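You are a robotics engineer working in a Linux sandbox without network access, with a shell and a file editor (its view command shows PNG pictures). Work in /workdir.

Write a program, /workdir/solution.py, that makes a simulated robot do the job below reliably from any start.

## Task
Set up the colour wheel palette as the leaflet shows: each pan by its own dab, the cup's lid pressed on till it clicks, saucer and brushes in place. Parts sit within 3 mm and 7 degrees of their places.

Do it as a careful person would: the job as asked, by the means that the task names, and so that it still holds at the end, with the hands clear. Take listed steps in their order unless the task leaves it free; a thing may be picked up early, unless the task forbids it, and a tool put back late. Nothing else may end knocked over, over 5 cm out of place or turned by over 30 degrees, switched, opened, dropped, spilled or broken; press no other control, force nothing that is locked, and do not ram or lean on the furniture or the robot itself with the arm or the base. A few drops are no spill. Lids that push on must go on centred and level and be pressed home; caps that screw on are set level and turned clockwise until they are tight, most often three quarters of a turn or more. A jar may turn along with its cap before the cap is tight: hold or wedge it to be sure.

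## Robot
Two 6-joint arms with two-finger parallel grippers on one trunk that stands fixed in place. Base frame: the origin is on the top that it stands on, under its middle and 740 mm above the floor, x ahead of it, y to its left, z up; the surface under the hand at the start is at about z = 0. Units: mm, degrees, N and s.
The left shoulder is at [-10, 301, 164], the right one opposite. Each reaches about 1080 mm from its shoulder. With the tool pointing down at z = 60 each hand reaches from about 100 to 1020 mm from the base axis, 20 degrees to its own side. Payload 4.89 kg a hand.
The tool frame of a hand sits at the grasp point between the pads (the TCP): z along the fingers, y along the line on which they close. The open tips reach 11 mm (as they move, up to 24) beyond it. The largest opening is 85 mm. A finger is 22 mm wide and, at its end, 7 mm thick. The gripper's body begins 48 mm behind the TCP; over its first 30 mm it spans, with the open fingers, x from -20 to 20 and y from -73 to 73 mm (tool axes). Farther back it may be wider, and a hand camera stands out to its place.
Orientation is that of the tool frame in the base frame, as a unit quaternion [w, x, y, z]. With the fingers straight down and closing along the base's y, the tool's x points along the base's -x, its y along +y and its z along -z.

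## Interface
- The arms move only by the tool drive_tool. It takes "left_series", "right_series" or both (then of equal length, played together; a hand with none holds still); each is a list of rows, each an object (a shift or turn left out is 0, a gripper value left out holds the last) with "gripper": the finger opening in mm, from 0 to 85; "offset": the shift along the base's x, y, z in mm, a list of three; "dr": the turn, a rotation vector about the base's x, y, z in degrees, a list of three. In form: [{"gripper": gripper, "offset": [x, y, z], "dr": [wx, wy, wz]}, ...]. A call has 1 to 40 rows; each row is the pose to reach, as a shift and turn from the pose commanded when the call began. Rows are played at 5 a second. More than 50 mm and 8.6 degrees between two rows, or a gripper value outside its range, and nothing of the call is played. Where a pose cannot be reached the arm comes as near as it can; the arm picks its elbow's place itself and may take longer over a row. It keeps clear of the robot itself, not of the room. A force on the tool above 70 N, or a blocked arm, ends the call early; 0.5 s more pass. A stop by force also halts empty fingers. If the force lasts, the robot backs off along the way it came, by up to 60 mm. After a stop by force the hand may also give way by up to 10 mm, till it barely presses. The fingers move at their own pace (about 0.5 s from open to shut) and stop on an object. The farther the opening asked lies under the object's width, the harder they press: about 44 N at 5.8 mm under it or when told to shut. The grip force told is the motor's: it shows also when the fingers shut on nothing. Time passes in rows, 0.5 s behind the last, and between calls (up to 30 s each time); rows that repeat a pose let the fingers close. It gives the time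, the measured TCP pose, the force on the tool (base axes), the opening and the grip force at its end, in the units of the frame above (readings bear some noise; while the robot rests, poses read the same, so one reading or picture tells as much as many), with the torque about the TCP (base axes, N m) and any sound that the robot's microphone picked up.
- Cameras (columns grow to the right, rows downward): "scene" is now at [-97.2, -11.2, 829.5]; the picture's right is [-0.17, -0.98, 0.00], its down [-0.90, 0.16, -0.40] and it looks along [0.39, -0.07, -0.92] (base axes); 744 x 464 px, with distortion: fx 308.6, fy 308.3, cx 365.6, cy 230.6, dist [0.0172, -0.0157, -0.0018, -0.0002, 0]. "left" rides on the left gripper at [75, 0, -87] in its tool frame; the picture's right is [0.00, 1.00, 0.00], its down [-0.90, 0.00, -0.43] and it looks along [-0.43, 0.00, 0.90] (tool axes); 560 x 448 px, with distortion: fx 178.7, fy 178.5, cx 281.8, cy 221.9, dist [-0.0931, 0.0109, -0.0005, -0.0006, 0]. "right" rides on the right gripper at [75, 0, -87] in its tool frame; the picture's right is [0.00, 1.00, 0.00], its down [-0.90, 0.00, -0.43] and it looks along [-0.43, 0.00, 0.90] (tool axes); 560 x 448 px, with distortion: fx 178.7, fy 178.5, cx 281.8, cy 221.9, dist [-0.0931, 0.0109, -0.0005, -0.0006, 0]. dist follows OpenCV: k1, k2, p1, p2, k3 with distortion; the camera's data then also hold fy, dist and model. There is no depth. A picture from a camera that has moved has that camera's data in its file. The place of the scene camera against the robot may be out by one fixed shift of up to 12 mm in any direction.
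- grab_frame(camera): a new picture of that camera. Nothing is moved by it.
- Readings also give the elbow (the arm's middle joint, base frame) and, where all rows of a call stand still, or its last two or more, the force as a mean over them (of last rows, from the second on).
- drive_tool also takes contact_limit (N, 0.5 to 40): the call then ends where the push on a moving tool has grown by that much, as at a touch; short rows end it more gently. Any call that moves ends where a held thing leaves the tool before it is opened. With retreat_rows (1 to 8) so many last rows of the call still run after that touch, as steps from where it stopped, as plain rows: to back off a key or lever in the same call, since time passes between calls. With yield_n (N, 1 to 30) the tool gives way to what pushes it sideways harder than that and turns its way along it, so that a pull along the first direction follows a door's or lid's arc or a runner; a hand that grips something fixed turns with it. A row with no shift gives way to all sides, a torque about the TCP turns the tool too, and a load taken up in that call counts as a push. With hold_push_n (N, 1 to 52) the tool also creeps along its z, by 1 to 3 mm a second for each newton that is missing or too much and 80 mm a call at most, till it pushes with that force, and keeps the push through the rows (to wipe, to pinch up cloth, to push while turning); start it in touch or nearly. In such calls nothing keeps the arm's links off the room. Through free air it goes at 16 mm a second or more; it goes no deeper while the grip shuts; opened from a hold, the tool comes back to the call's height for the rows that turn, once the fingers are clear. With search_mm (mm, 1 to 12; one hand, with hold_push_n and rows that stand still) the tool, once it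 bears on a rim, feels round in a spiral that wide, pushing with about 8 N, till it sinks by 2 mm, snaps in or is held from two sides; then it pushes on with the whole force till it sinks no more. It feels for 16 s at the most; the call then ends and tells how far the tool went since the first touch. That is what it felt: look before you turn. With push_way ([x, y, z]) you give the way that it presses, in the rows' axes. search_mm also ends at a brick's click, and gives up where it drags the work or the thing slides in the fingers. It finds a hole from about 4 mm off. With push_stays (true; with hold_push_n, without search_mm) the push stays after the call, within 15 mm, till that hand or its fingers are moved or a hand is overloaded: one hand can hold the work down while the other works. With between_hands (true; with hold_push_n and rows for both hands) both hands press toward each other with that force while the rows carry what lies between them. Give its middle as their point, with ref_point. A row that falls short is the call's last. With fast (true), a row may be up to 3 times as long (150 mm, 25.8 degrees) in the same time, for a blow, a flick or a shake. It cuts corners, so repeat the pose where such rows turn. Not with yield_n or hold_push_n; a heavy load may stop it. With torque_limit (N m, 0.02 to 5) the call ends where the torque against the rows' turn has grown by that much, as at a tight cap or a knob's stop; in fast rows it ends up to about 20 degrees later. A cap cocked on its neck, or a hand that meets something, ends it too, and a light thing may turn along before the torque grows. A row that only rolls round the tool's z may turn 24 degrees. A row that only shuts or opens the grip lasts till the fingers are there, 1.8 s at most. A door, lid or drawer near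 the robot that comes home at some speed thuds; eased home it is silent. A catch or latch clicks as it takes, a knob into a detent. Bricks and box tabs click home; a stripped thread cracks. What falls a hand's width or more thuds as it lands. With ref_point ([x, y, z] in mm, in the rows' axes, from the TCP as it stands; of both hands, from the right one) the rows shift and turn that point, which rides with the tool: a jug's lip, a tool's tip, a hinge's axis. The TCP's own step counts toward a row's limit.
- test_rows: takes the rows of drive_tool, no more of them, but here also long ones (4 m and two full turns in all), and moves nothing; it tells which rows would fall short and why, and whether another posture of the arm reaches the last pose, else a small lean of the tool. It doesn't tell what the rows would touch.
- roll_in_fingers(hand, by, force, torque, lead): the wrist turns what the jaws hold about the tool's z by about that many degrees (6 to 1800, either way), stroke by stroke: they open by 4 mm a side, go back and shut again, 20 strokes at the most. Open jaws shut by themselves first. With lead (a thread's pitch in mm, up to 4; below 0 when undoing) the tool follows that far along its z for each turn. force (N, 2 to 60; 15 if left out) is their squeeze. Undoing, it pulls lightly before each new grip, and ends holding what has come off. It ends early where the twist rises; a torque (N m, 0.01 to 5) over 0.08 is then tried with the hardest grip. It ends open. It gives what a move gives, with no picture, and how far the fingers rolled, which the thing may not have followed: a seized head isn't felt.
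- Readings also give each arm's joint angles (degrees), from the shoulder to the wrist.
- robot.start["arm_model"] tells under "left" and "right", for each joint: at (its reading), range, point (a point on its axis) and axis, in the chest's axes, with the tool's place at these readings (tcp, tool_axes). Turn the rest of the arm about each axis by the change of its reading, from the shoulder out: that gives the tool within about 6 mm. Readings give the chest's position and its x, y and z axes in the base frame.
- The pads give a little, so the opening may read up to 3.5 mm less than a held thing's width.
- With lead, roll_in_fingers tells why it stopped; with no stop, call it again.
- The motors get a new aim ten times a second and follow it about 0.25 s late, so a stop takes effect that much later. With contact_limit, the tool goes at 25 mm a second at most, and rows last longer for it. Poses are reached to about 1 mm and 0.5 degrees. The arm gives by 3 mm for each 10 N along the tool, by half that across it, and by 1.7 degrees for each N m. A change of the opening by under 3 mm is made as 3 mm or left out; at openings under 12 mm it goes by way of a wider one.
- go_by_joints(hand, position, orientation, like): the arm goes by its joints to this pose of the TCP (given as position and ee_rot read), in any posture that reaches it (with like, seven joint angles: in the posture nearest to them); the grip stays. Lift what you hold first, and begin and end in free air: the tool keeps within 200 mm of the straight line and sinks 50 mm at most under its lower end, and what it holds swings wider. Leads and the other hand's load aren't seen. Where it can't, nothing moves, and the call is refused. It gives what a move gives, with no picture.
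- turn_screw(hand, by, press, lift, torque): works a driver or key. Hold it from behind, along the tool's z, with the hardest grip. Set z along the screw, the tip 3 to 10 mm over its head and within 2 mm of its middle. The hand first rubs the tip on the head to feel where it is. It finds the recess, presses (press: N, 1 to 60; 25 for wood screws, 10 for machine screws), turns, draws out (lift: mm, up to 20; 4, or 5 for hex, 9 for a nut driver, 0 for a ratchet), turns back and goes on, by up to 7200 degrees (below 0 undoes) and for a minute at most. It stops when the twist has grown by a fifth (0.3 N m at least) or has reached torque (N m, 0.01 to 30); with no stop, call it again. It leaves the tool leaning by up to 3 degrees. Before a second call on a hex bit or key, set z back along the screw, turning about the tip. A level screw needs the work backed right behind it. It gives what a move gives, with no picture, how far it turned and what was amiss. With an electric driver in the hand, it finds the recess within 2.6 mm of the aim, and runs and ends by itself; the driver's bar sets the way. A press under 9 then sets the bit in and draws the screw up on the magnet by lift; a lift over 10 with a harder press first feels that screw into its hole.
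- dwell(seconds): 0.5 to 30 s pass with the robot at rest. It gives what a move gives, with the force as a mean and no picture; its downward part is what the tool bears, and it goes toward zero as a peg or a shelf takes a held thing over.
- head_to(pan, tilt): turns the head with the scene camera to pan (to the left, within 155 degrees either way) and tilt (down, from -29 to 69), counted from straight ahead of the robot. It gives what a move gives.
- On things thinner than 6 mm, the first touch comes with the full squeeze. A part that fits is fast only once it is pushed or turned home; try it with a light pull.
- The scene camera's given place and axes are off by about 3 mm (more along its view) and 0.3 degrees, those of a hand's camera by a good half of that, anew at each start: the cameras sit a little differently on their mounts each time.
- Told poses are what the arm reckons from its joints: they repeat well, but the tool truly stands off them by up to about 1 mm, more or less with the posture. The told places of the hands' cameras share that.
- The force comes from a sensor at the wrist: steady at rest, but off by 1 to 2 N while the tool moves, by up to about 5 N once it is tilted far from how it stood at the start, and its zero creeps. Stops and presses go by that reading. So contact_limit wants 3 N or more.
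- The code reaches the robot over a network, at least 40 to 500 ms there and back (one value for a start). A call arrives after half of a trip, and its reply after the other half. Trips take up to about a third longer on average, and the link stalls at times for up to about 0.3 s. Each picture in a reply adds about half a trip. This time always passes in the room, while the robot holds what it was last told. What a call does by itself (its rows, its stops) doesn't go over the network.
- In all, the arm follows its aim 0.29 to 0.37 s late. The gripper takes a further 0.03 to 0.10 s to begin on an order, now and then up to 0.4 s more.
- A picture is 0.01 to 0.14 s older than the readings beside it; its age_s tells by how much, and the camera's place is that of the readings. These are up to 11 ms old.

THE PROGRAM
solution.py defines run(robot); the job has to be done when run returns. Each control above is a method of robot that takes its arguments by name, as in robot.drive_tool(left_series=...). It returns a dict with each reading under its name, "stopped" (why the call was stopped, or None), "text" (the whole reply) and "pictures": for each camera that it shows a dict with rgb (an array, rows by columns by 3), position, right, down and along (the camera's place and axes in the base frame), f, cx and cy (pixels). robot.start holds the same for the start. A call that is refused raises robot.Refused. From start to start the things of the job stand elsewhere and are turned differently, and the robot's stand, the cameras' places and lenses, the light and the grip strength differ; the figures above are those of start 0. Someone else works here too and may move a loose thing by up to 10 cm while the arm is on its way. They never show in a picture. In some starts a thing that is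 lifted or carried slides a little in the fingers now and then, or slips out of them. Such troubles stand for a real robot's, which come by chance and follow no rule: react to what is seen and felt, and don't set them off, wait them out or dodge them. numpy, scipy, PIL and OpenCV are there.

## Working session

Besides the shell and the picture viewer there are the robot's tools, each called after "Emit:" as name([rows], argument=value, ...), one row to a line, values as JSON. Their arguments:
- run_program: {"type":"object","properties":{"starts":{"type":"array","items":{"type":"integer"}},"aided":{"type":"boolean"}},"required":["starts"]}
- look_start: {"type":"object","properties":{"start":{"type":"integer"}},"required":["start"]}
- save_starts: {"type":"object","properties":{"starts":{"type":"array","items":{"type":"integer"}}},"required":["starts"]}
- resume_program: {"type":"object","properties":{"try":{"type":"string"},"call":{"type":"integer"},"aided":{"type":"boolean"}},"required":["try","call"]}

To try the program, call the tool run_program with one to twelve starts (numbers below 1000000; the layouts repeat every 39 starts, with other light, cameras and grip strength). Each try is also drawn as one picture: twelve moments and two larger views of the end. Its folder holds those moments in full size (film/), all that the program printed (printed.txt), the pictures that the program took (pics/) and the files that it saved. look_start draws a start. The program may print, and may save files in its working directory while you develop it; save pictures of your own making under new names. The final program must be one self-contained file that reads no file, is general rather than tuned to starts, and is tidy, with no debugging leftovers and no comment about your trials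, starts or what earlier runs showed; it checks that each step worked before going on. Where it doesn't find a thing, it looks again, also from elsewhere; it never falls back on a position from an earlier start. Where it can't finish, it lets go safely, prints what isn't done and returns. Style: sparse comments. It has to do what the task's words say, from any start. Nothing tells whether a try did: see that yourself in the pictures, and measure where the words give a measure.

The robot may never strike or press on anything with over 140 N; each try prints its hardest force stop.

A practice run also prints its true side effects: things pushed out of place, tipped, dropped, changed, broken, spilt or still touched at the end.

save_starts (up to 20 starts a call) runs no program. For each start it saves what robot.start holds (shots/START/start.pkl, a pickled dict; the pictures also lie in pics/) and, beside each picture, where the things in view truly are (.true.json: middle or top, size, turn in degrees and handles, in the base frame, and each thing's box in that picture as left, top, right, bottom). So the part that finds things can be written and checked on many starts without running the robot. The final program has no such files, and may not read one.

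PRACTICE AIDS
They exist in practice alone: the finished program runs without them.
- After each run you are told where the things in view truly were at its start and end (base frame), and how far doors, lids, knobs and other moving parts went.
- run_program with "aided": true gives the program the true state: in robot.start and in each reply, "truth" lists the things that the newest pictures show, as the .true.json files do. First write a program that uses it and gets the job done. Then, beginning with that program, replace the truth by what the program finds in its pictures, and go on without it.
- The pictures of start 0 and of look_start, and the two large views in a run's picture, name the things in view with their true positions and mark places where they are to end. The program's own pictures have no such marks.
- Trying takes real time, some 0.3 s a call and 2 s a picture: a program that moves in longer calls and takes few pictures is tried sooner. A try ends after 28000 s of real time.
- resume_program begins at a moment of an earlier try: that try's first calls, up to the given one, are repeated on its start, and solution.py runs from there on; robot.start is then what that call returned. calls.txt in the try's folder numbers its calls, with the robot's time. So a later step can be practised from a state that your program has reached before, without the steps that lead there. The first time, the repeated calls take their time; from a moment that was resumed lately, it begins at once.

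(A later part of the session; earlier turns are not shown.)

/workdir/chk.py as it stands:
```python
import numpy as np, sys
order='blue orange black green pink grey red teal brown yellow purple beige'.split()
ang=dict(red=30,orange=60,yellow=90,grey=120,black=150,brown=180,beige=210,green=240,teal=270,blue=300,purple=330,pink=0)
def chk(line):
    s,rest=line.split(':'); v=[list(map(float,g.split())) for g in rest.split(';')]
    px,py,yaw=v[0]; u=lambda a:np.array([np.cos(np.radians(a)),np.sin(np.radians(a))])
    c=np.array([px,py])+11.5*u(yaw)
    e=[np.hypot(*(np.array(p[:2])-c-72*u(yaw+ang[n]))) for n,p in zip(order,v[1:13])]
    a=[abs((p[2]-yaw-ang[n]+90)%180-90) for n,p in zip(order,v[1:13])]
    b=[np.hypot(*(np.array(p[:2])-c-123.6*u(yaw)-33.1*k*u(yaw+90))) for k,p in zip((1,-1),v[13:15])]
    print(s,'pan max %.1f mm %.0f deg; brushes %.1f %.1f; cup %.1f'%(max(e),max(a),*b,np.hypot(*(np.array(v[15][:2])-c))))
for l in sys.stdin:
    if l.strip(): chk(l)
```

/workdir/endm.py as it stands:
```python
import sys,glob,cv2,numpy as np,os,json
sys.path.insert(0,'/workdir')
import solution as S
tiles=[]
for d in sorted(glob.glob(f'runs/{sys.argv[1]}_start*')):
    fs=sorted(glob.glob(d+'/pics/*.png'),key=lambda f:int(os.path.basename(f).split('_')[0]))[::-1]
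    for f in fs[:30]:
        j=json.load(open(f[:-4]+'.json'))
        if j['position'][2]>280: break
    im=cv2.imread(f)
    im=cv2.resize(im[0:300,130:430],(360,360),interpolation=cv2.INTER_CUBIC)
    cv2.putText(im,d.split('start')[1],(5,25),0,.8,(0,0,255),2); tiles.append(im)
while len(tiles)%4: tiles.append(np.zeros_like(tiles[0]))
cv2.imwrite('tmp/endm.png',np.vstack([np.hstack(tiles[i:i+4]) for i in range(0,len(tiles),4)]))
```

Emit:
run_program(starts=[15602,15604,15608,15609,15610,15612,15613,15615,15616,15618,15619,15620])

```text
start 15602: the program ran to its end; ended at 825 s after 542 calls; force stops 0; side effects: none; picture: runs/059_start15602/film.png
truly, at the start (base frame, mm): colour wheel palette middle [301.0, -119.0, 18.0], turned -80.0 degrees; blue paint pan middle [177.0, 299.0, 8.0], turned 53.0 degrees; orange paint pan middle [217.0, 180.0, 14.0], turned 2.0 degrees; black paint pan middle [217.0, 112.0, 14.0], turned 12.0 degrees; green paint pan middle [281.0, 280.0, 14.0], turned 158.0 degrees; pink paint pan middle [323.0, 226.0, 14.0], turned -51.0 degrees; grey paint pan middle [317.0, 99.0, 14.0], turned 122.0 degrees; red paint pan middle [189.0, -347.0, 14.0], turned -158.0 degrees; teal paint pan middle [217.0, -420.0, 14.0], turned -12.0 degrees; brown paint pan middle [218.0, -508.0, 14.0], turned -50.0 degrees; yellow paint pan middle [267.0, -344.0, 14.0], turned 132.0 degrees; purple paint pan middle [272.0, -456.0, 14.0], turned -98.0 degrees; beige paint pan middle [339.0, -538.0, 11.0], turned 15.0 degrees; wash brush middle [362.0, -432.0, 76.0], turned -90.0 degrees; quill brush middle [362.0, -494.0, 76.0], turned -90.0 degrees; water cup middle [397.0, 131.0, 28.0], turned 28.0 degrees
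truly, at the end (base frame, mm): colour wheel palette middle [301.0, -119.0, 18.0], turned -80.0 degrees; blue paint pan middle [248.0, -177.0, 17.0], turned -140.0 degrees; orange paint pan middle [370.0, -155.0, 17.0], turned -20.0 degrees; black paint pan middle [329.0, -63.0, 17.0], turned 70.0 degrees; green paint pan middle [235.0, -105.0, 17.0], turned 160.0 degrees; pink paint pan middle [315.0, -201.0, 17.0], turned 100.0 degrees; grey paint pan middle [358.0, -85.0, 17.0], turned 39.0 degrees; red paint pan middle [349.0, -185.0, 17.0], turned -50.0 degrees; teal paint pan middle [232.0, -142.0, 17.0], turned 10.0 degrees; brown paint pan middle [291.0, -59.0, 17.0], turned -81.0 degrees; yellow paint pan middle [374.0, -118.0, 17.0], turned -170.0 degrees; purple paint pan middle [278.0, -198.0, 17.0], turned -111.0 degrees; beige paint pan middle [257.0, -75.0, 17.0], turned 130.0 degrees; wash brush middle [357.0, -247.0, 79.0], turned -91.0 degrees; quill brush middle [291.0, -258.0, 79.0], turned -50.0 degrees; water cup middle [303.0, -130.0, 31.0], turned 22.0 degrees
Everything is in its place.

start 15604: the program ran to its end; ended at 803 s after 574 calls; force stops 0; side effects: none; picture: runs/059_start15604/film.png
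truly, at the start (base frame, mm): colour wheel palette middle [309.0, -87.0, 18.0], turned -88.0 degrees; blue paint pan middle [221.0, 339.0, 12.0], turned 97.0 degrees; orange paint pan middle [185.0, 247.0, 14.0], turned -132.0 degrees; black paint pan middle [179.0, 176.0, 14.0], turned 69.0 degrees; green paint pan middle [280.0, 290.0, 14.0], turned -16.0 degrees; pink paint pan middle [332.0, 191.0, 14.0], turned 93.0 degrees; grey paint pan middle [324.0, 134.0, 14.0], turned -80.0 degrees; red paint pan middle [244.0, -346.0, 14.0], turned -102.0 degrees; teal paint pan middle [233.0, -410.0, 14.0], turned -121.0 degrees; brown paint pan middle [211.0, -482.0, 14.0], turned 130.0 degrees; yellow paint pan middle [300.0, -333.0, 14.0], turned 20.0 degrees; purple paint pan middle [293.0, -385.0, 14.0], turned 0.0 degrees; beige paint pan middle [303.0, -452.0, 14.0], turned 19.0 degrees; wash brush middle [369.0, -385.0, 76.0], turned -81.0 degrees; quill brush middle [378.0, -446.0, 76.0], turned -81.0 degrees; water cup middle [382.0, 117.0, 28.0], turned 7.0 degrees
truly, at the end (base frame, mm): colour wheel palette middle [307.0, -87.0, 18.0], turned -88.0 degrees; blue paint pan middle [247.0, -137.0, 17.0], turned -148.0 degrees; orange paint pan middle [371.0, -132.0, 17.0], turned 153.0 degrees; black paint pan middle [341.0, -35.0, 17.0], turned 62.0 degrees; green paint pan middle [243.0, -65.0, 17.0], turned -27.0 degrees; pink paint pan middle [311.0, -170.0, 17.0], turned 94.0 degrees; grey paint pan middle [369.0, -60.0, 17.0], turned -147.0 degrees; red paint pan middle [346.0, -159.0, 17.0], turned -58.0 degrees; teal paint pan middle [236.0, -102.0, 17.0], turned 1.0 degrees; brown paint pan middle [305.0, -27.0, 17.0], turned -88.0 degrees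; yellow paint pan middle [379.0, -96.0, 17.0], turned 3.0 degrees; purple paint pan middle [274.0, -162.0, 17.0], turned 63.0 degrees; beige paint pan middle [269.0, -38.0, 17.0], turned -58.0 degrees; wash brush middle [346.0, -220.0, 79.0], turned -90.0 degrees; quill brush middle [280.0, -223.0, 79.0], turned -90.0 degrees; water cup middle [307.0, -99.0, 31.0], turned -1.0 degrees
Everything is in its place.

start 15608: the program ran to its end; ended at 753 s after 566 calls; force stops 0; side effects: none; picture: runs/059_start15608/film.png
truly, at the start (base frame, mm): colour wheel palette middle [302.0, -70.0, 18.0], turned -90.0 degrees; blue paint pan middle [188.0, 337.0, 14.0], turned 142.0 degrees; orange paint pan middle [191.0, 275.0, 14.0], turned 139.0 degrees; black paint pan middle [209.0, 111.0, 8.0], turned 0.0 degrees; green paint pan middle [270.0, 333.0, 14.0], turned 78.0 degrees; pink paint pan middle [274.0, 276.0, 14.0], turned -161.0 degrees; grey paint pan middle [265.0, 204.0, 14.0], turned 38.0 degrees; red paint pan middle [217.0, -311.0, 14.0], turned -19.0 degrees; teal paint pan middle [198.0, -370.0, 14.0], turned -12.0 degrees; brown paint pan middle [173.0, -469.0, 14.0], turned 50.0 degrees; yellow paint pan middle [268.0, -303.0, 14.0], turned -8.0 degrees; purple paint pan middle [268.0, -371.0, 14.0], turned -9.0 degrees; beige paint pan middle [282.0, -474.0, 14.0], turned 44.0 degrees; wash brush middle [343.0, -383.0, 76.0], turned -90.0 degrees; quill brush middle [343.0, -445.0, 76.0], turned -90.0 degrees; water cup middle [390.0, 224.0, 28.0], turned 127.0 degrees
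truly, at the end (base frame, mm): colour wheel palette middle [303.0, -70.0, 18.0], turned -89.0 degrees; blue paint pan middle [240.0, -118.0, 17.0], turned -150.0 degrees; orange paint pan middle [365.0, -118.0, 17.0], turned -30.0 degrees; black paint pan middle [338.0, -19.0, 17.0], turned -119.0 degrees; green paint pan middle [240.0, -46.0, 17.0], turned -30.0 degrees; pink paint pan middle [304.0, -154.0, 17.0], turned 90.0 degrees; grey paint pan middle [365.0, -45.0, 17.0], turned 31.0 degrees; red paint pan middle [339.0, -144.0, 17.0], turned -59.0 degrees; teal paint pan middle [231.0, -82.0, 17.0], turned 0.0 degrees; brown paint pan middle [302.0, -10.0, 17.0], turned 90.0 degrees; yellow paint pan middle [375.0, -81.0, 17.0], turned 0.0 degrees; purple paint pan middle [267.0, -144.0, 17.0], turned 61.0 degrees; beige paint pan middle [266.0, -20.0, 17.0], turned 121.0 degrees; wash brush middle [336.0, -205.0, 79.0], turned -81.0 degrees; quill brush middle [271.0, -206.0, 79.0], turned -100.0 degrees; water cup middle [303.0, -82.0, 31.0], turned 117.0 degrees
Everything is in its place.

start 15609: the program ran to its end; ended at 883 s after 583 calls; force stops 0; side effects: none; picture: runs/059_start15609/film.png
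truly, at the start (base frame, mm): colour wheel palette middle [244.0, -31.0, 18.0], turned 13.0 degrees; blue paint pan middle [180.0, 366.0, 14.0], turned -101.0 degrees; orange paint pan middle [223.0, 282.0, 14.0], turned -35.0 degrees; black paint pan middle [222.0, 203.0, 14.0], turned 98.0 degrees; green paint pan middle [275.0, 370.0, 14.0], turned -11.0 degrees; pink paint pan middle [277.0, 302.0, 14.0], turned 0.0 degrees; grey paint pan middle [283.0, 255.0, 14.0], turned 5.0 degrees; red paint pan middle [174.0, -221.0, 12.0], turned -29.0 degrees; teal paint pan middle [174.0, -344.0, 12.0], turned 39.0 degrees; brown paint pan middle [185.0, -405.0, 14.0], turned 53.0 degrees; yellow paint pan middle [338.0, -264.0, 14.0], turned -45.0 degrees; purple paint pan middle [271.0, -325.0, 14.0], turned 107.0 degrees; beige paint pan middle [288.0, -439.0, 11.0], turned -59.0 degrees; wash brush middle [362.0, -332.0, 76.0], turned -90.0 degrees; quill brush middle [362.0, -394.0, 76.0], turned -90.0 degrees; water cup middle [359.0, 271.0, 28.0], turned -16.0 degrees
truly, at the end (base frame, mm): colour wheel palette middle [244.0, -31.0, 18.0], turned 13.0 degrees; blue paint pan middle [304.0, -81.0, 17.0], turned 133.0 degrees; orange paint pan middle [277.0, 40.0, 17.0], turned -108.0 degrees; black paint pan middle [187.0, -7.0, 17.0], turned 163.0 degrees; green paint pan middle [234.0, -97.0, 17.0], turned 73.0 degrees; pink paint pan middle [325.0, -12.0, 17.0], turned 13.0 degrees; grey paint pan middle [206.0, 24.0, 17.0], turned -47.0 degrees; red paint pan middle [308.0, 20.0, 17.0], turned 43.0 degrees; teal paint pan middle [271.0, -98.0, 17.0], turned 103.0 degrees; brown paint pan middle [185.0, -45.0, 17.0], turned 13.0 degrees; yellow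 paint pan middle [240.0, 42.0, 17.0], turned 103.0 degrees; purple paint pan middle [324.0, -49.0, 17.0], turned 163.0 degrees; beige paint pan middle [203.0, -77.0, 17.0], turned 43.0 degrees; wash brush middle [369.0, 31.0, 79.0], turned -97.0 degrees; quill brush middle [384.0, -34.0, 79.0], turned -57.0 degrees; water cup middle [256.0, -29.0, 31.0], turned -21.0 degrees
red pan: it is not where it was
Everything is in its place.

start 15610: the program ran to its end; ended at 801 s after 576 calls; force stops 0; side effects: none; picture: runs/059_start15610/film.png
truly, at the start (base frame, mm): colour wheel palette middle [318.0, -27.0, 18.0], turned -89.0 degrees; blue paint pan middle [226.0, 383.0, 14.0], turned -165.0 degrees; orange paint pan middle [237.0, 289.0, 14.0], turned -164.0 degrees; black paint pan middle [215.0, 219.0, 14.0], turned 8.0 degrees; green paint pan middle [278.0, 366.0, 14.0], turned -149.0 degrees; pink paint pan middle [349.0, 328.0, 14.0], turned 173.0 degrees; grey paint pan middle [328.0, 245.0, 14.0], turned 33.0 degrees; red paint pan middle [214.0, -224.0, 14.0], turned -173.0 degrees; teal paint pan middle [172.0, -350.0, 11.0], turned -100.0 degrees; brown paint pan middle [214.0, -420.0, 14.0], turned 89.0 degrees; yellow paint pan middle [310.0, -237.0, 14.0], turned 93.0 degrees; purple paint pan middle [307.0, -298.0, 14.0], turned -148.0 degrees; beige paint pan middle [288.0, -417.0, 14.0], turned -142.0 degrees; wash brush middle [362.0, -332.0, 76.0], turned -90.0 degrees; quill brush middle [362.0, -394.0, 76.0], turned -90.0 degrees; water cup middle [415.0, 257.0, 26.0], turned -4.0 degrees
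truly, at the end (base frame, mm): colour wheel palette middle [318.0, -27.0, 18.0], turned -89.0 degrees; blue paint pan middle [256.0, -76.0, 17.0], turned 30.0 degrees; orange paint pan middle [381.0, -75.0, 17.0], turned 151.0 degrees; black paint pan middle [353.0, 24.0, 17.0], turned 61.0 degrees; green paint pan middle [256.0, -4.0, 17.0], turned 151.0 degrees; pink paint pan middle [319.0, -111.0, 17.0], turned 91.0 degrees; grey paint pan middle [380.0, -3.0, 17.0], turned 31.0 degrees; red paint pan middle [355.0, -100.0, 17.0], turned -59.0 degrees; teal paint pan middle [247.0, -40.0, 17.0], turned -179.0 degrees; brown paint pan middle [317.0, 33.0, 17.0], turned -89.0 degrees; yellow paint pan middle [390.0, -38.0, 17.0], turned -180.0 degrees; purple paint pan middle [283.0, -102.0, 17.0], turned -119.0 degrees; beige paint pan middle [282.0, 23.0, 17.0], turned -59.0 degrees; wash brush middle [353.0, -163.0, 79.0], turned -101.0 degrees; quill brush middle [287.0, -163.0, 79.0], turned -100.0 degrees; water cup middle [318.0, -39.0, 31.0], turned -13.0 degrees
orange pan: the hand stopped short of the grip
beige pan: it is not where it was
Everything is in its place.

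start 15612: the program ran to its end; ended at 967 s after 577 calls; force stops 0; side effects: none; picture: runs/059_start15612/film.png
truly, at the start (base frame, mm): colour wheel palette middle [310.0, -110.0, 18.0], turned 99.0 degrees; blue paint pan middle [201.0, 274.0, 14.0], turned 42.0 degrees; orange paint pan middle [217.0, 180.0, 14.0], turned 2.0 degrees; black paint pan middle [217.0, 112.0, 14.0], turned 12.0 degrees; green paint pan middle [265.0, 292.0, 12.0], turned 10.0 degrees; pink paint pan middle [287.0, 180.0, 14.0], turned -1.0 degrees; grey paint pan middle [287.0, 112.0, 14.0], turned 4.0 degrees; red paint pan middle [186.0, -360.0, 14.0], turned 132.0 degrees; teal paint pan middle [232.0, -438.0, 14.0], turned 158.0 degrees; brown paint pan middle [175.0, -535.0, 8.0], turned -21.0 degrees; yellow paint pan middle [286.0, -318.0, 14.0], turned 138.0 degrees; purple paint pan middle [305.0, -414.0, 14.0], turned -8.0 degrees; beige paint pan middle [313.0, -521.0, 14.0], turned -58.0 degrees; wash brush middle [362.0, -432.0, 76.0], turned -90.0 degrees; quill brush middle [362.0, -494.0, 76.0], turned -90.0 degrees; water cup middle [372.0, 122.0, 28.0], turned 16.0 degrees
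truly, at the end (base frame, mm): colour wheel palette middle [309.0, -110.0, 18.0], turned 99.0 degrees; blue paint pan middle [363.0, -53.0, 17.0], turned 39.0 degrees; orange paint pan middle [239.0, -73.0, 17.0], turned -21.0 degrees; black paint pan middle [282.0, -166.0, 17.0], turned 69.0 degrees; green paint pan middle [374.0, -125.0, 17.0], turned -21.0 degrees; pink paint pan middle [296.0, -28.0, 17.0], turned -81.0 degrees; grey paint pan middle [251.0, -144.0, 17.0], turned -141.0 degrees; red paint pan middle [261.0, -43.0, 17.0], turned -51.0 degrees; teal paint pan middle [377.0, -87.0, 17.0], turned -171.0 degrees; brown paint pan middle [318.0, -170.0, 17.0], turned 99.0 degrees; yellow paint pan middle [236.0, -110.0, 17.0], turned -171.0 degrees; purple paint pan middle [332.0, -32.0, 17.0], turned -111.0 degrees; beige paint pan middle [352.0, -154.0, 17.0], turned -51.0 degrees; wash brush middle [255.0, 18.0, 79.0], turned -92.0 degrees; quill brush middle [319.0, 29.0, 79.0], turned -91.0 degrees; water cup middle [306.0, -98.0, 31.0], turned 16.0 degrees
purple pan: it is not where it was
wash brush: it is not where it was
Everything is in its place.

start 15613: the program ran to its end; ended at 837 s after 631 calls; force stops 0; side effects: none; picture: runs/059_start15613/film.png
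truly, at the start (base frame, mm): colour wheel palette middle [309.0, -22.0, 18.0], turned -95.0 degrees; blue paint pan middle [188.0, 397.0, 11.0], turned -154.0 degrees; orange paint pan middle [187.0, 299.0, 14.0], turned -69.0 degrees; black paint pan middle [221.0, 213.0, 14.0], turned 13.0 degrees; green paint pan middle [298.0, 367.0, 14.0], turned 112.0 degrees; pink paint pan middle [290.0, 282.0, 14.0], turned 0.0 degrees; grey paint pan middle [294.0, 184.0, 14.0], turned -19.0 degrees; red paint pan middle [234.0, -246.0, 14.0], turned -139.0 degrees; teal paint pan middle [233.0, -308.0, 14.0], turned -10.0 degrees; brown paint pan middle [226.0, -398.0, 14.0], turned 130.0 degrees; yellow paint pan middle [287.0, -252.0, 14.0], turned -8.0 degrees; purple paint pan middle [307.0, -343.0, 14.0], turned -122.0 degrees; beige paint pan middle [334.0, -438.0, 12.0], turned 130.0 degrees; wash brush middle [362.0, -332.0, 76.0], turned -90.0 degrees; quill brush middle [362.0, -394.0, 76.0], turned -90.0 degrees; water cup middle [366.0, 215.0, 28.0], turned -89.0 degrees
truly, at the end (base frame, mm): colour wheel palette middle [308.0, -22.0, 18.0], turned -95.0 degrees; blue paint pan middle [241.0, -63.0, 17.0], turned -155.0 degrees; orange paint pan middle [366.0, -75.0, 17.0], turned 145.0 degrees; black paint pan middle [349.0, 26.0, 17.0], turned -125.0 degrees; green paint pan middle [248.0, 8.0, 17.0], turned 144.0 degrees; pink paint pan middle [300.0, -105.0, 17.0], turned -95.0 degrees; grey paint pan middle [372.0, -4.0, 17.0], turned 25.0 degrees; red paint pan middle [337.0, -99.0, 17.0], turned -65.0 degrees; teal paint pan middle [235.0, -27.0, 17.0], turned -5.0 degrees; brown paint pan middle [313.0, 38.0, 17.0], turned 85.0 degrees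; yellow paint pan middle [379.0, -39.0, 17.0], turned -5.0 degrees; purple paint pan middle [266.0, -92.0, 17.0], turned -125.0 degrees; beige paint pan middle [277.0, 32.0, 17.0], turned -65.0 degrees; wash brush middle [329.0, -160.0, 79.0], turned -85.0 degrees; quill brush middle [263.0, -154.0, 79.0], turned -45.0 degrees; water cup middle [306.0, -33.0, 31.0], turned -84.0 degrees
blue pan: stopped while lifting
blue pan: no grip can be reached
blue pan: the hand stopped short of the grip
Everything is in its place.

start 15615: the program ran to its end; ended at 723 s after 532 calls; force stops 0; side effects: none; picture: runs/059_start15615/film.png
truly, at the start (base frame, mm): colour wheel palette middle [315.0, -137.0, 18.0], turned -86.0 degrees; blue paint pan middle [200.0, 230.0, 14.0], turned 60.0 degrees; orange paint pan middle [217.0, 180.0, 14.0], turned 2.0 degrees; black paint pan middle [217.0, 112.0, 14.0], turned 12.0 degrees; green paint pan middle [273.0, 206.0, 14.0], turned -83.0 degrees; pink paint pan middle [289.0, 158.0, 14.0], turned 98.0 degrees; grey paint pan middle [300.0, 72.0, 13.0], turned -39.0 degrees; red paint pan middle [239.0, -394.0, 14.0], turned 135.0 degrees; teal paint pan middle [250.0, -450.0, 14.0], turned -8.0 degrees; brown paint pan middle [218.0, -536.0, 14.0], turned -174.0 degrees; yellow paint pan middle [307.0, -377.0, 14.0], turned -153.0 degrees; purple paint pan middle [303.0, -442.0, 14.0], turned 3.0 degrees; beige paint pan middle [317.0, -509.0, 14.0], turned 22.0 degrees; wash brush middle [379.0, -438.0, 76.0], turned -78.0 degrees; quill brush middle [391.0, -499.0, 76.0], turned -78.0 degrees; water cup middle [362.0, 112.0, 28.0], turned -90.0 degrees
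truly, at the end (base frame, mm): colour wheel palette middle [314.0, -135.0, 18.0], turned -87.0 degrees; blue paint pan middle [255.0, -186.0, 17.0], turned -147.0 degrees; orange paint pan middle [379.0, -179.0, 17.0], turned -27.0 degrees; black paint pan middle [348.0, -83.0, 17.0], turned -117.0 degrees; green paint pan middle [251.0, -114.0, 17.0], turned 153.0 degrees; pink paint pan middle [319.0, -219.0, 17.0], turned 93.0 degrees; grey paint pan middle [375.0, -108.0, 17.0], turned 33.0 degrees; red paint pan middle [354.0, -207.0, 17.0], turned 123.0 degrees; teal paint pan middle [243.0, -150.0, 17.0], turned 3.0 degrees; brown paint pan middle [311.0, -75.0, 17.0], turned 93.0 degrees; yellow paint pan middle [386.0, -143.0, 17.0], turned -177.0 degrees; purple paint pan middle [282.0, -211.0, 17.0], turned 63.0 degrees; beige paint pan middle [276.0, -86.0, 17.0], turned -57.0 degrees; wash brush middle [355.0, -268.0, 79.0], turned -84.0 degrees; quill brush middle [288.0, -272.0, 79.0], turned -65.0 degrees; water cup middle [315.0, -147.0, 31.0], turned -97.0 degrees
Everything is in its place.

start 15616: the program ran to its end; ended at 885 s after 572 calls; force stops 0; side effects: none; picture: runs/059_start15616/film.png
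truly, at the start (base frame, mm): colour wheel palette middle [317.0, -104.0, 18.0], turned -91.0 degrees; blue paint pan middle [194.0, 230.0, 14.0], turned -32.0 degrees; orange paint pan middle [175.0, 179.0, 12.0], turned -168.0 degrees; black paint pan middle [203.0, 118.0, 14.0], turned -22.0 degrees; green paint pan middle [288.0, 260.0, 14.0], turned 58.0 degrees; pink paint pan middle [346.0, 163.0, 14.0], turned -169.0 degrees; grey paint pan middle [287.0, 112.0, 14.0], turned 4.0 degrees; red paint pan middle [179.0, -318.0, 13.0], turned 2.0 degrees; teal paint pan middle [217.0, -420.0, 14.0], turned -12.0 degrees; brown paint pan middle [237.0, -474.0, 14.0], turned 101.0 degrees; yellow paint pan middle [268.0, -336.0, 14.0], turned 97.0 degrees; purple paint pan middle [265.0, -414.0, 14.0], turned -85.0 degrees; beige paint pan middle [319.0, -475.0, 14.0], turned 148.0 degrees; wash brush middle [362.0, -432.0, 76.0], turned -90.0 degrees; quill brush middle [362.0, -494.0, 76.0], turned -90.0 degrees; water cup middle [385.0, 103.0, 28.0], turned -93.0 degrees
truly, at the end (base frame, mm): colour wheel palette middle [318.0, -105.0, 18.0], turned -90.0 degrees; blue paint pan middle [255.0, -152.0, 17.0], turned 29.0 degrees; orange paint pan middle [380.0, -153.0, 17.0], turned 149.0 degrees; black paint pan middle [354.0, -55.0, 17.0], turned -121.0 degrees; green paint pan middle [256.0, -80.0, 17.0], turned -31.0 degrees; pink paint pan middle [317.0, -188.0, 17.0], turned 89.0 degrees; grey paint pan middle [380.0, -81.0, 17.0], turned 29.0 degrees; red paint pan middle [353.0, -179.0, 17.0], turned -60.0 degrees; teal paint pan middle [245.0, -116.0, 17.0], turned 0.0 degrees; brown paint pan middle [318.0, -45.0, 17.0], turned 90.0 degrees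; yellow paint pan middle [389.0, -118.0, 17.0], turned 180.0 degrees; purple paint pan middle [281.0, -179.0, 17.0], turned 60.0 degrees; beige paint pan middle [282.0, -54.0, 17.0], turned -60.0 degrees; wash brush middle [350.0, -241.0, 79.0], turned -81.0 degrees; quill brush middle [283.0, -240.0, 79.0], turned -80.0 degrees; water cup middle [317.0, -116.0, 31.0], turned -82.0 degrees
purple pan: it is not where it was
Everything is in its place.

start 15618: the program ran to its end; ended at 802 s after 605 calls; force stops 0; side effects: none; picture: runs/059_start15618/film.png
truly, at the start (base frame, mm): colour wheel palette middle [261.0, 6.0, 18.0], turned -5.0 degrees; blue paint pan middle [191.0, 328.0, 14.0], turned 172.0 degrees; orange paint pan middle [214.0, 275.0, 14.0], turned 5.0 degrees; black paint pan middle [243.0, 224.0, 14.0], turned -84.0 degrees; green paint pan middle [270.0, 388.0, 13.0], turned 93.0 degrees; pink paint pan middle [268.0, 317.0, 14.0], turned 79.0 degrees; grey paint pan middle [330.0, 170.0, 12.0], turned -177.0 degrees; red paint pan middle [182.0, -229.0, 11.0], turned -140.0 degrees; teal paint pan middle [246.0, -297.0, 14.0], turned -69.0 degrees; brown paint pan middle [187.0, -395.0, 13.0], turned 106.0 degrees; yellow paint pan middle [315.0, -255.0, 14.0], turned 39.0 degrees; purple paint pan middle [335.0, -326.0, 14.0], turned 83.0 degrees; beige paint pan middle [353.0, -430.0, 11.0], turned 176.0 degrees; wash brush middle [373.0, -326.0, 76.0], turned -91.0 degrees; quill brush middle [372.0, -388.0, 76.0], turned -91.0 degrees; water cup middle [379.0, 253.0, 28.0], turned 99.0 degrees
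truly, at the end (base frame, mm): colour wheel palette middle [258.0, 4.0, 18.0], turned -5.0 degrees; blue paint pan middle [301.0, -62.0, 17.0], turned 115.0 degrees; orange paint pan middle [311.0, 62.0, 17.0], turned -125.0 degrees; black paint pan middle [210.0, 43.0, 17.0], turned -34.0 degrees; green paint pan middle [229.0, -56.0, 17.0], turned 55.0 degrees; pink paint pan middle [342.0, -2.0, 17.0], turned -4.0 degrees; grey paint pan middle [238.0, 68.0, 17.0], turned 115.0 degrees; red paint pan middle [335.0, 34.0, 17.0], turned -154.0 degrees; teal paint pan middle [264.0, -68.0, 17.0], turned -94.0 degrees; brown paint pan middle [198.0, 9.0, 17.0], turned -4.0 degrees; yellow paint pan middle [275.0, 74.0, 17.0], turned 85.0 degrees; purple paint pan middle [329.0, -37.0, 17.0], turned 145.0 degrees; beige paint pan middle [204.0, -28.0, 17.0], turned -155.0 degrees; wash brush middle [396.0, 26.0, 79.0], turned -95.0 degrees; quill brush middle [391.0, -40.0, 79.0], turned -95.0 degrees; water cup middle [270.0, 3.0, 31.0], turned 92.0 degrees
purple pan: it slipped out of the fingers
Everything is in its place.

start 15619: the program ran to its end; ended at 873 s after 577 calls; force stops 0; side effects: none; picture: runs/059_start15619/film.png
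truly, at the start (base frame, mm): colour wheel palette middle [233.0, -28.0, 18.0], turned 4.0 degrees; blue paint pan middle [211.0, 273.0, 14.0], turned 33.0 degrees; orange paint pan middle [171.0, 225.0, 11.0], turned -96.0 degrees; black paint pan middle [176.0, 167.0, 13.0], turned -145.0 degrees; green paint pan middle [299.0, 286.0, 14.0], turned 155.0 degrees; pink paint pan middle [269.0, 216.0, 14.0], turned -80.0 degrees; grey paint pan middle [287.0, 162.0, 14.0], turned 4.0 degrees; red paint pan middle [166.0, -280.0, 11.0], turned 86.0 degrees; teal paint pan middle [197.0, -382.0, 14.0], turned -24.0 degrees; brown paint pan middle [220.0, -471.0, 14.0], turned 66.0 degrees; yellow paint pan middle [283.0, -270.0, 14.0], turned 44.0 degrees; purple paint pan middle [278.0, -353.0, 14.0], turned 147.0 degrees; beige paint pan middle [388.0, -487.0, 11.0], turned -19.0 degrees; wash brush middle [362.0, -382.0, 76.0], turned -90.0 degrees; quill brush middle [362.0, -444.0, 76.0], turned -90.0 degrees; water cup middle [362.0, 162.0, 28.0], turned -90.0 degrees
truly, at the end (base frame, mm): colour wheel palette middle [233.0, -27.0, 18.0], turned 4.0 degrees; blue paint pan middle [285.0, -86.0, 17.0], turned 124.0 degrees; orange paint pan middle [277.0, 38.0, 17.0], turned 65.0 degrees; black paint pan middle [180.0, 5.0, 17.0], turned 154.0 degrees; green paint pan middle [213.0, -91.0, 17.0], turned 64.0 degrees; pink paint pan middle [316.0, -22.0, 17.0], turned 4.0 degrees; grey paint pan middle [205.0, 34.0, 17.0], turned -57.0 degrees; red paint pan middle [305.0, 14.0, 17.0], turned 33.0 degrees; teal paint pan middle [249.0, -99.0, 17.0], turned 94.0 degrees; brown paint pan middle [174.0, -31.0, 17.0], turned -176.0 degrees; yellow paint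 pan middle [241.0, 45.0, 17.0], turned 94.0 degrees; purple paint pan middle [310.0, -58.0, 17.0], turned 153.0 degrees; beige paint pan middle [185.0, -66.0, 17.0], turned 34.0 degrees; wash brush middle [366.0, 14.0, 79.0], turned -87.0 degrees; quill brush middle [371.0, -51.0, 79.0], turned -86.0 degrees; water cup middle [244.0, -26.0, 31.0], turned -86.0 degrees
Everything is in its place.

start 15620: the program ran to its end; ended at 806 s after 606 calls; force stops 0; side effects: none; picture: runs/059_start15620/film.png
truly, at the start (base frame, mm): colour wheel palette middle [312.0, -1.0, 18.0], turned -88.0 degrees; blue paint pan middle [236.0, 374.0, 14.0], turned -129.0 degrees; orange paint pan middle [200.0, 268.0, 14.0], turned -102.0 degrees; black paint pan middle [202.0, 197.0, 14.0], turned 74.0 degrees; green paint pan middle [287.0, 348.0, 14.0], turned -13.0 degrees; pink paint pan middle [303.0, 293.0, 14.0], turned -123.0 degrees; grey paint pan middle [275.0, 222.0, 14.0], turned -45.0 degrees; red paint pan middle [199.0, -227.0, 14.0], turned 15.0 degrees; teal paint pan middle [188.0, -281.0, 14.0], turned -175.0 degrees; yellow paint pan middle [295.0, -211.0, 12.0], turned -13.0 degrees; purple paint pan middle [267.0, -330.0, 14.0], turned -78.0 degrees; beige paint pan middle [279.0, -419.0, 14.0], turned -74.0 degrees; wash brush middle [347.0, -356.0, 76.0], turned -107.0 degrees; quill brush middle [329.0, -416.0, 76.0], turned -107.0 degrees; water cup middle [378.0, 250.0, 28.0], turned -42.0 degrees; glazed saucer middle [374.0, -262.0, 15.0], turned 13.0 degrees
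truly, at the end (base frame, mm): colour wheel palette middle [311.0, 3.0, 18.0], turned -89.0 degrees; blue paint pan middle [249.0, -46.0, 17.0], turned -149.0 degrees; orange paint pan middle [373.0, -44.0, 17.0], turned 151.0 degrees; black paint pan middle [345.0, 54.0, 17.0], turned 61.0 degrees; green paint pan middle [248.0, 26.0, 17.0], turned -29.0 degrees; pink paint pan middle [312.0, -81.0, 17.0], turned -90.0 degrees; grey paint pan middle [373.0, 28.0, 17.0], turned 31.0 degrees; red paint pan middle [348.0, -70.0, 17.0], turned 121.0 degrees; teal paint pan middle [239.0, -10.0, 17.0], turned -179.0 degrees; brown paint pan middle [309.0, 63.0, 17.0], turned 92.0 degrees; yellow paint pan middle [382.0, -8.0, 17.0], turned -179.0 degrees; purple paint pan middle [276.0, -72.0, 17.0], turned -119.0 degrees; beige paint pan middle [274.0, 53.0, 17.0], turned -59.0 degrees; wash brush middle [346.0, -131.0, 79.0], turned -115.0 degrees; quill brush middle [280.0, -133.0, 79.0], turned -116.0 degrees; water cup middle [311.0, -8.0, 31.0], turned -51.0 degrees
yellow pan: it slipped out of the fingers
Everything is in its place.
```

```bash
cd /workdir && python3 chk.py <<'E'
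15602: 301 -119 -80; 248 -177 -140; 370 -155 -20; 329 -63 70; 235 -105 160; 315 -201 100; 358 -85 39; 349 -185 -50; 232 -142 10; 291 -59 -81; 374 -118 -170; 278 -198 -111; 257 -75 130; 357 -247; 291 -258; 303 -130
15604: 307 -87 -88; 247 -137 -148; 371 -132 153; 341 -35 62; 243 -65 -27; 311 -170 94; 369 -60 -147; 346 -159 -58; 236 -102 1; 305 -27 -88; 379 -96 3; 274 -162 63; 269 -38 -58; 346 -220; 280 -223; 307 -99
15608: 303 -70 -89; 240 -118 -150; 365 -118 -30; 338 -19 -119; 240 -46 -30; 304 -154 90; 365 -45 31; 339 -144 -59; 231 -82 0; 302 -10 90; 375 -81 0; 267 -144 61; 266 -20 121; 336 -205; 271 -206; 303 -82
15609: 244 -31 13; 304 -81 133; 277 40 -108; 187 -7 163; 234 -97 73; 325 -12 13; 206 24 -47; 308 20 43; 271 -98 103; 185 -45 13; 240 42 103; 324 -49 163; 203 -77 43; 369 31; 384 -34; 256 -29
15610: 318 -27 -89; 256 -76 30; 381 -75 151; 353 24 61; 256 -4 151; 319 -111 91; 380 -3 31; 355 -100 -59; 247 -40 -179; 317 33 -89; 390 -38 -180; 283 -102 -119; 282 23 -59; 353 -163; 287 -163; 318 -39
15612: 309 -110 99; 363 -53 39; 239 -73 -21; 282 -166 69; 374 -125 -21; 296 -28 -81; 251 -144 -141; 261 -43 -51; 377 -87 -171; 318 -170 99; 236 -110 -171; 332 -32 -111; 352 -154 -51; 255 18; 319 29; 306 -98
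15613: 308 -22 -95; 241 -63 -155; 366 -75 145; 349 26 -125; 248 8 144; 300 -105 -95; 372 -4 25; 337 -99 -65; 235 -27 -5; 313 38 85; 379 -39 -5; 266 -92 -125; 277 32 -65; 329 -160; 263 -154; 306 -33
15615: 314 -135 -87; 255 -186 -147; 379 -179 -27; 348 -83 -117; 251 -114 153; 319 -219 93; 375 -108 33; 354 -207 123; 243 -150 3; 311 -75 93; 386 -143 -177; 282 -211 63; 276 -86 -57; 355 -268; 288 -272; 315 -147
15616: 318 -105 -90; 255 -152 29; 380 -153 149; 354 -55 -121; 256 -80 -31; 317 -188 89; 380 -81 29; 353 -179 -60; 245 -116 0; 318 -45 90; 389 -118 180; 281 -179 60; 282 -54 -60; 350 -241; 283 -240; 317 -116
15618: 258 4 -5; 301 -62 115; 311 62 -125; 210 43 -34; 229 -56 55; 342 -2 -4; 238 68 115; 335 34 -154; 264 -68 -94; 198 9 -4; 275 74 85; 329 -37 145; 204 -28 -155; 396 26; 391 -40; 270 3
15619: 233 -27 4; 285 -86 124; 277 38 65; 180 5 154; 213 -91 64; 316 -22 4; 205 34 -57; 305 14 33; 249 -99 94; 174 -31 -176; 241 45 94; 310 -58 153; 185 -66 34; 366 14; 371 -51; 244 -26
15620: 311 3 -89; 249 -46 -149; 373 -44 151; 345 54 61; 248 26 -29; 312 -81 -90; 373 28 31; 348 -70 121; 239 -10 -179; 309 63 92; 382 -8 -179; 276 -72 -119; 274 53 -59; 346 -131; 280 -133; 311 -8
E
python3 endm.py 059
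```

```text
15602 pan max 1.4 mm 1 deg; brushes 0.7 0.9; cup 0.3
15604 pan max 1.2 mm 2 deg; brushes 1.5 1.4; cup 0.6
15608 pan max 2.0 mm 1 deg; brushes 2.5 1.3; cup 0.5
15609 pan max 1.0 mm 1 deg; brushes 1.0 1.5; cup 1.0
15610 pan max 1.6 mm 1 deg; brushes 1.6 0.4; cup 0.5
15612 pan max 1.4 mm 0 deg; brushes 0.3 1.6; cup 1.4
15613 pan max 1.2 mm 1 deg; brushes 0.6 0.4; cup 1.1
15615 pan max 1.0 mm 0 deg; brushes 0.9 0.4; cup 0.7
15616 pan max 1.8 mm 1 deg; brushes 1.4 1.9; cup 1.1
15618 pan max 1.5 mm 1 deg; brushes 1.0 1.5; cup 0.5
15619 pan max 1.7 mm 1 deg; brushes 1.5 1.0; cup 0.5
15620 pan max 1.4 mm 1 deg; brushes 0.7 0.4; cup 0.5
```

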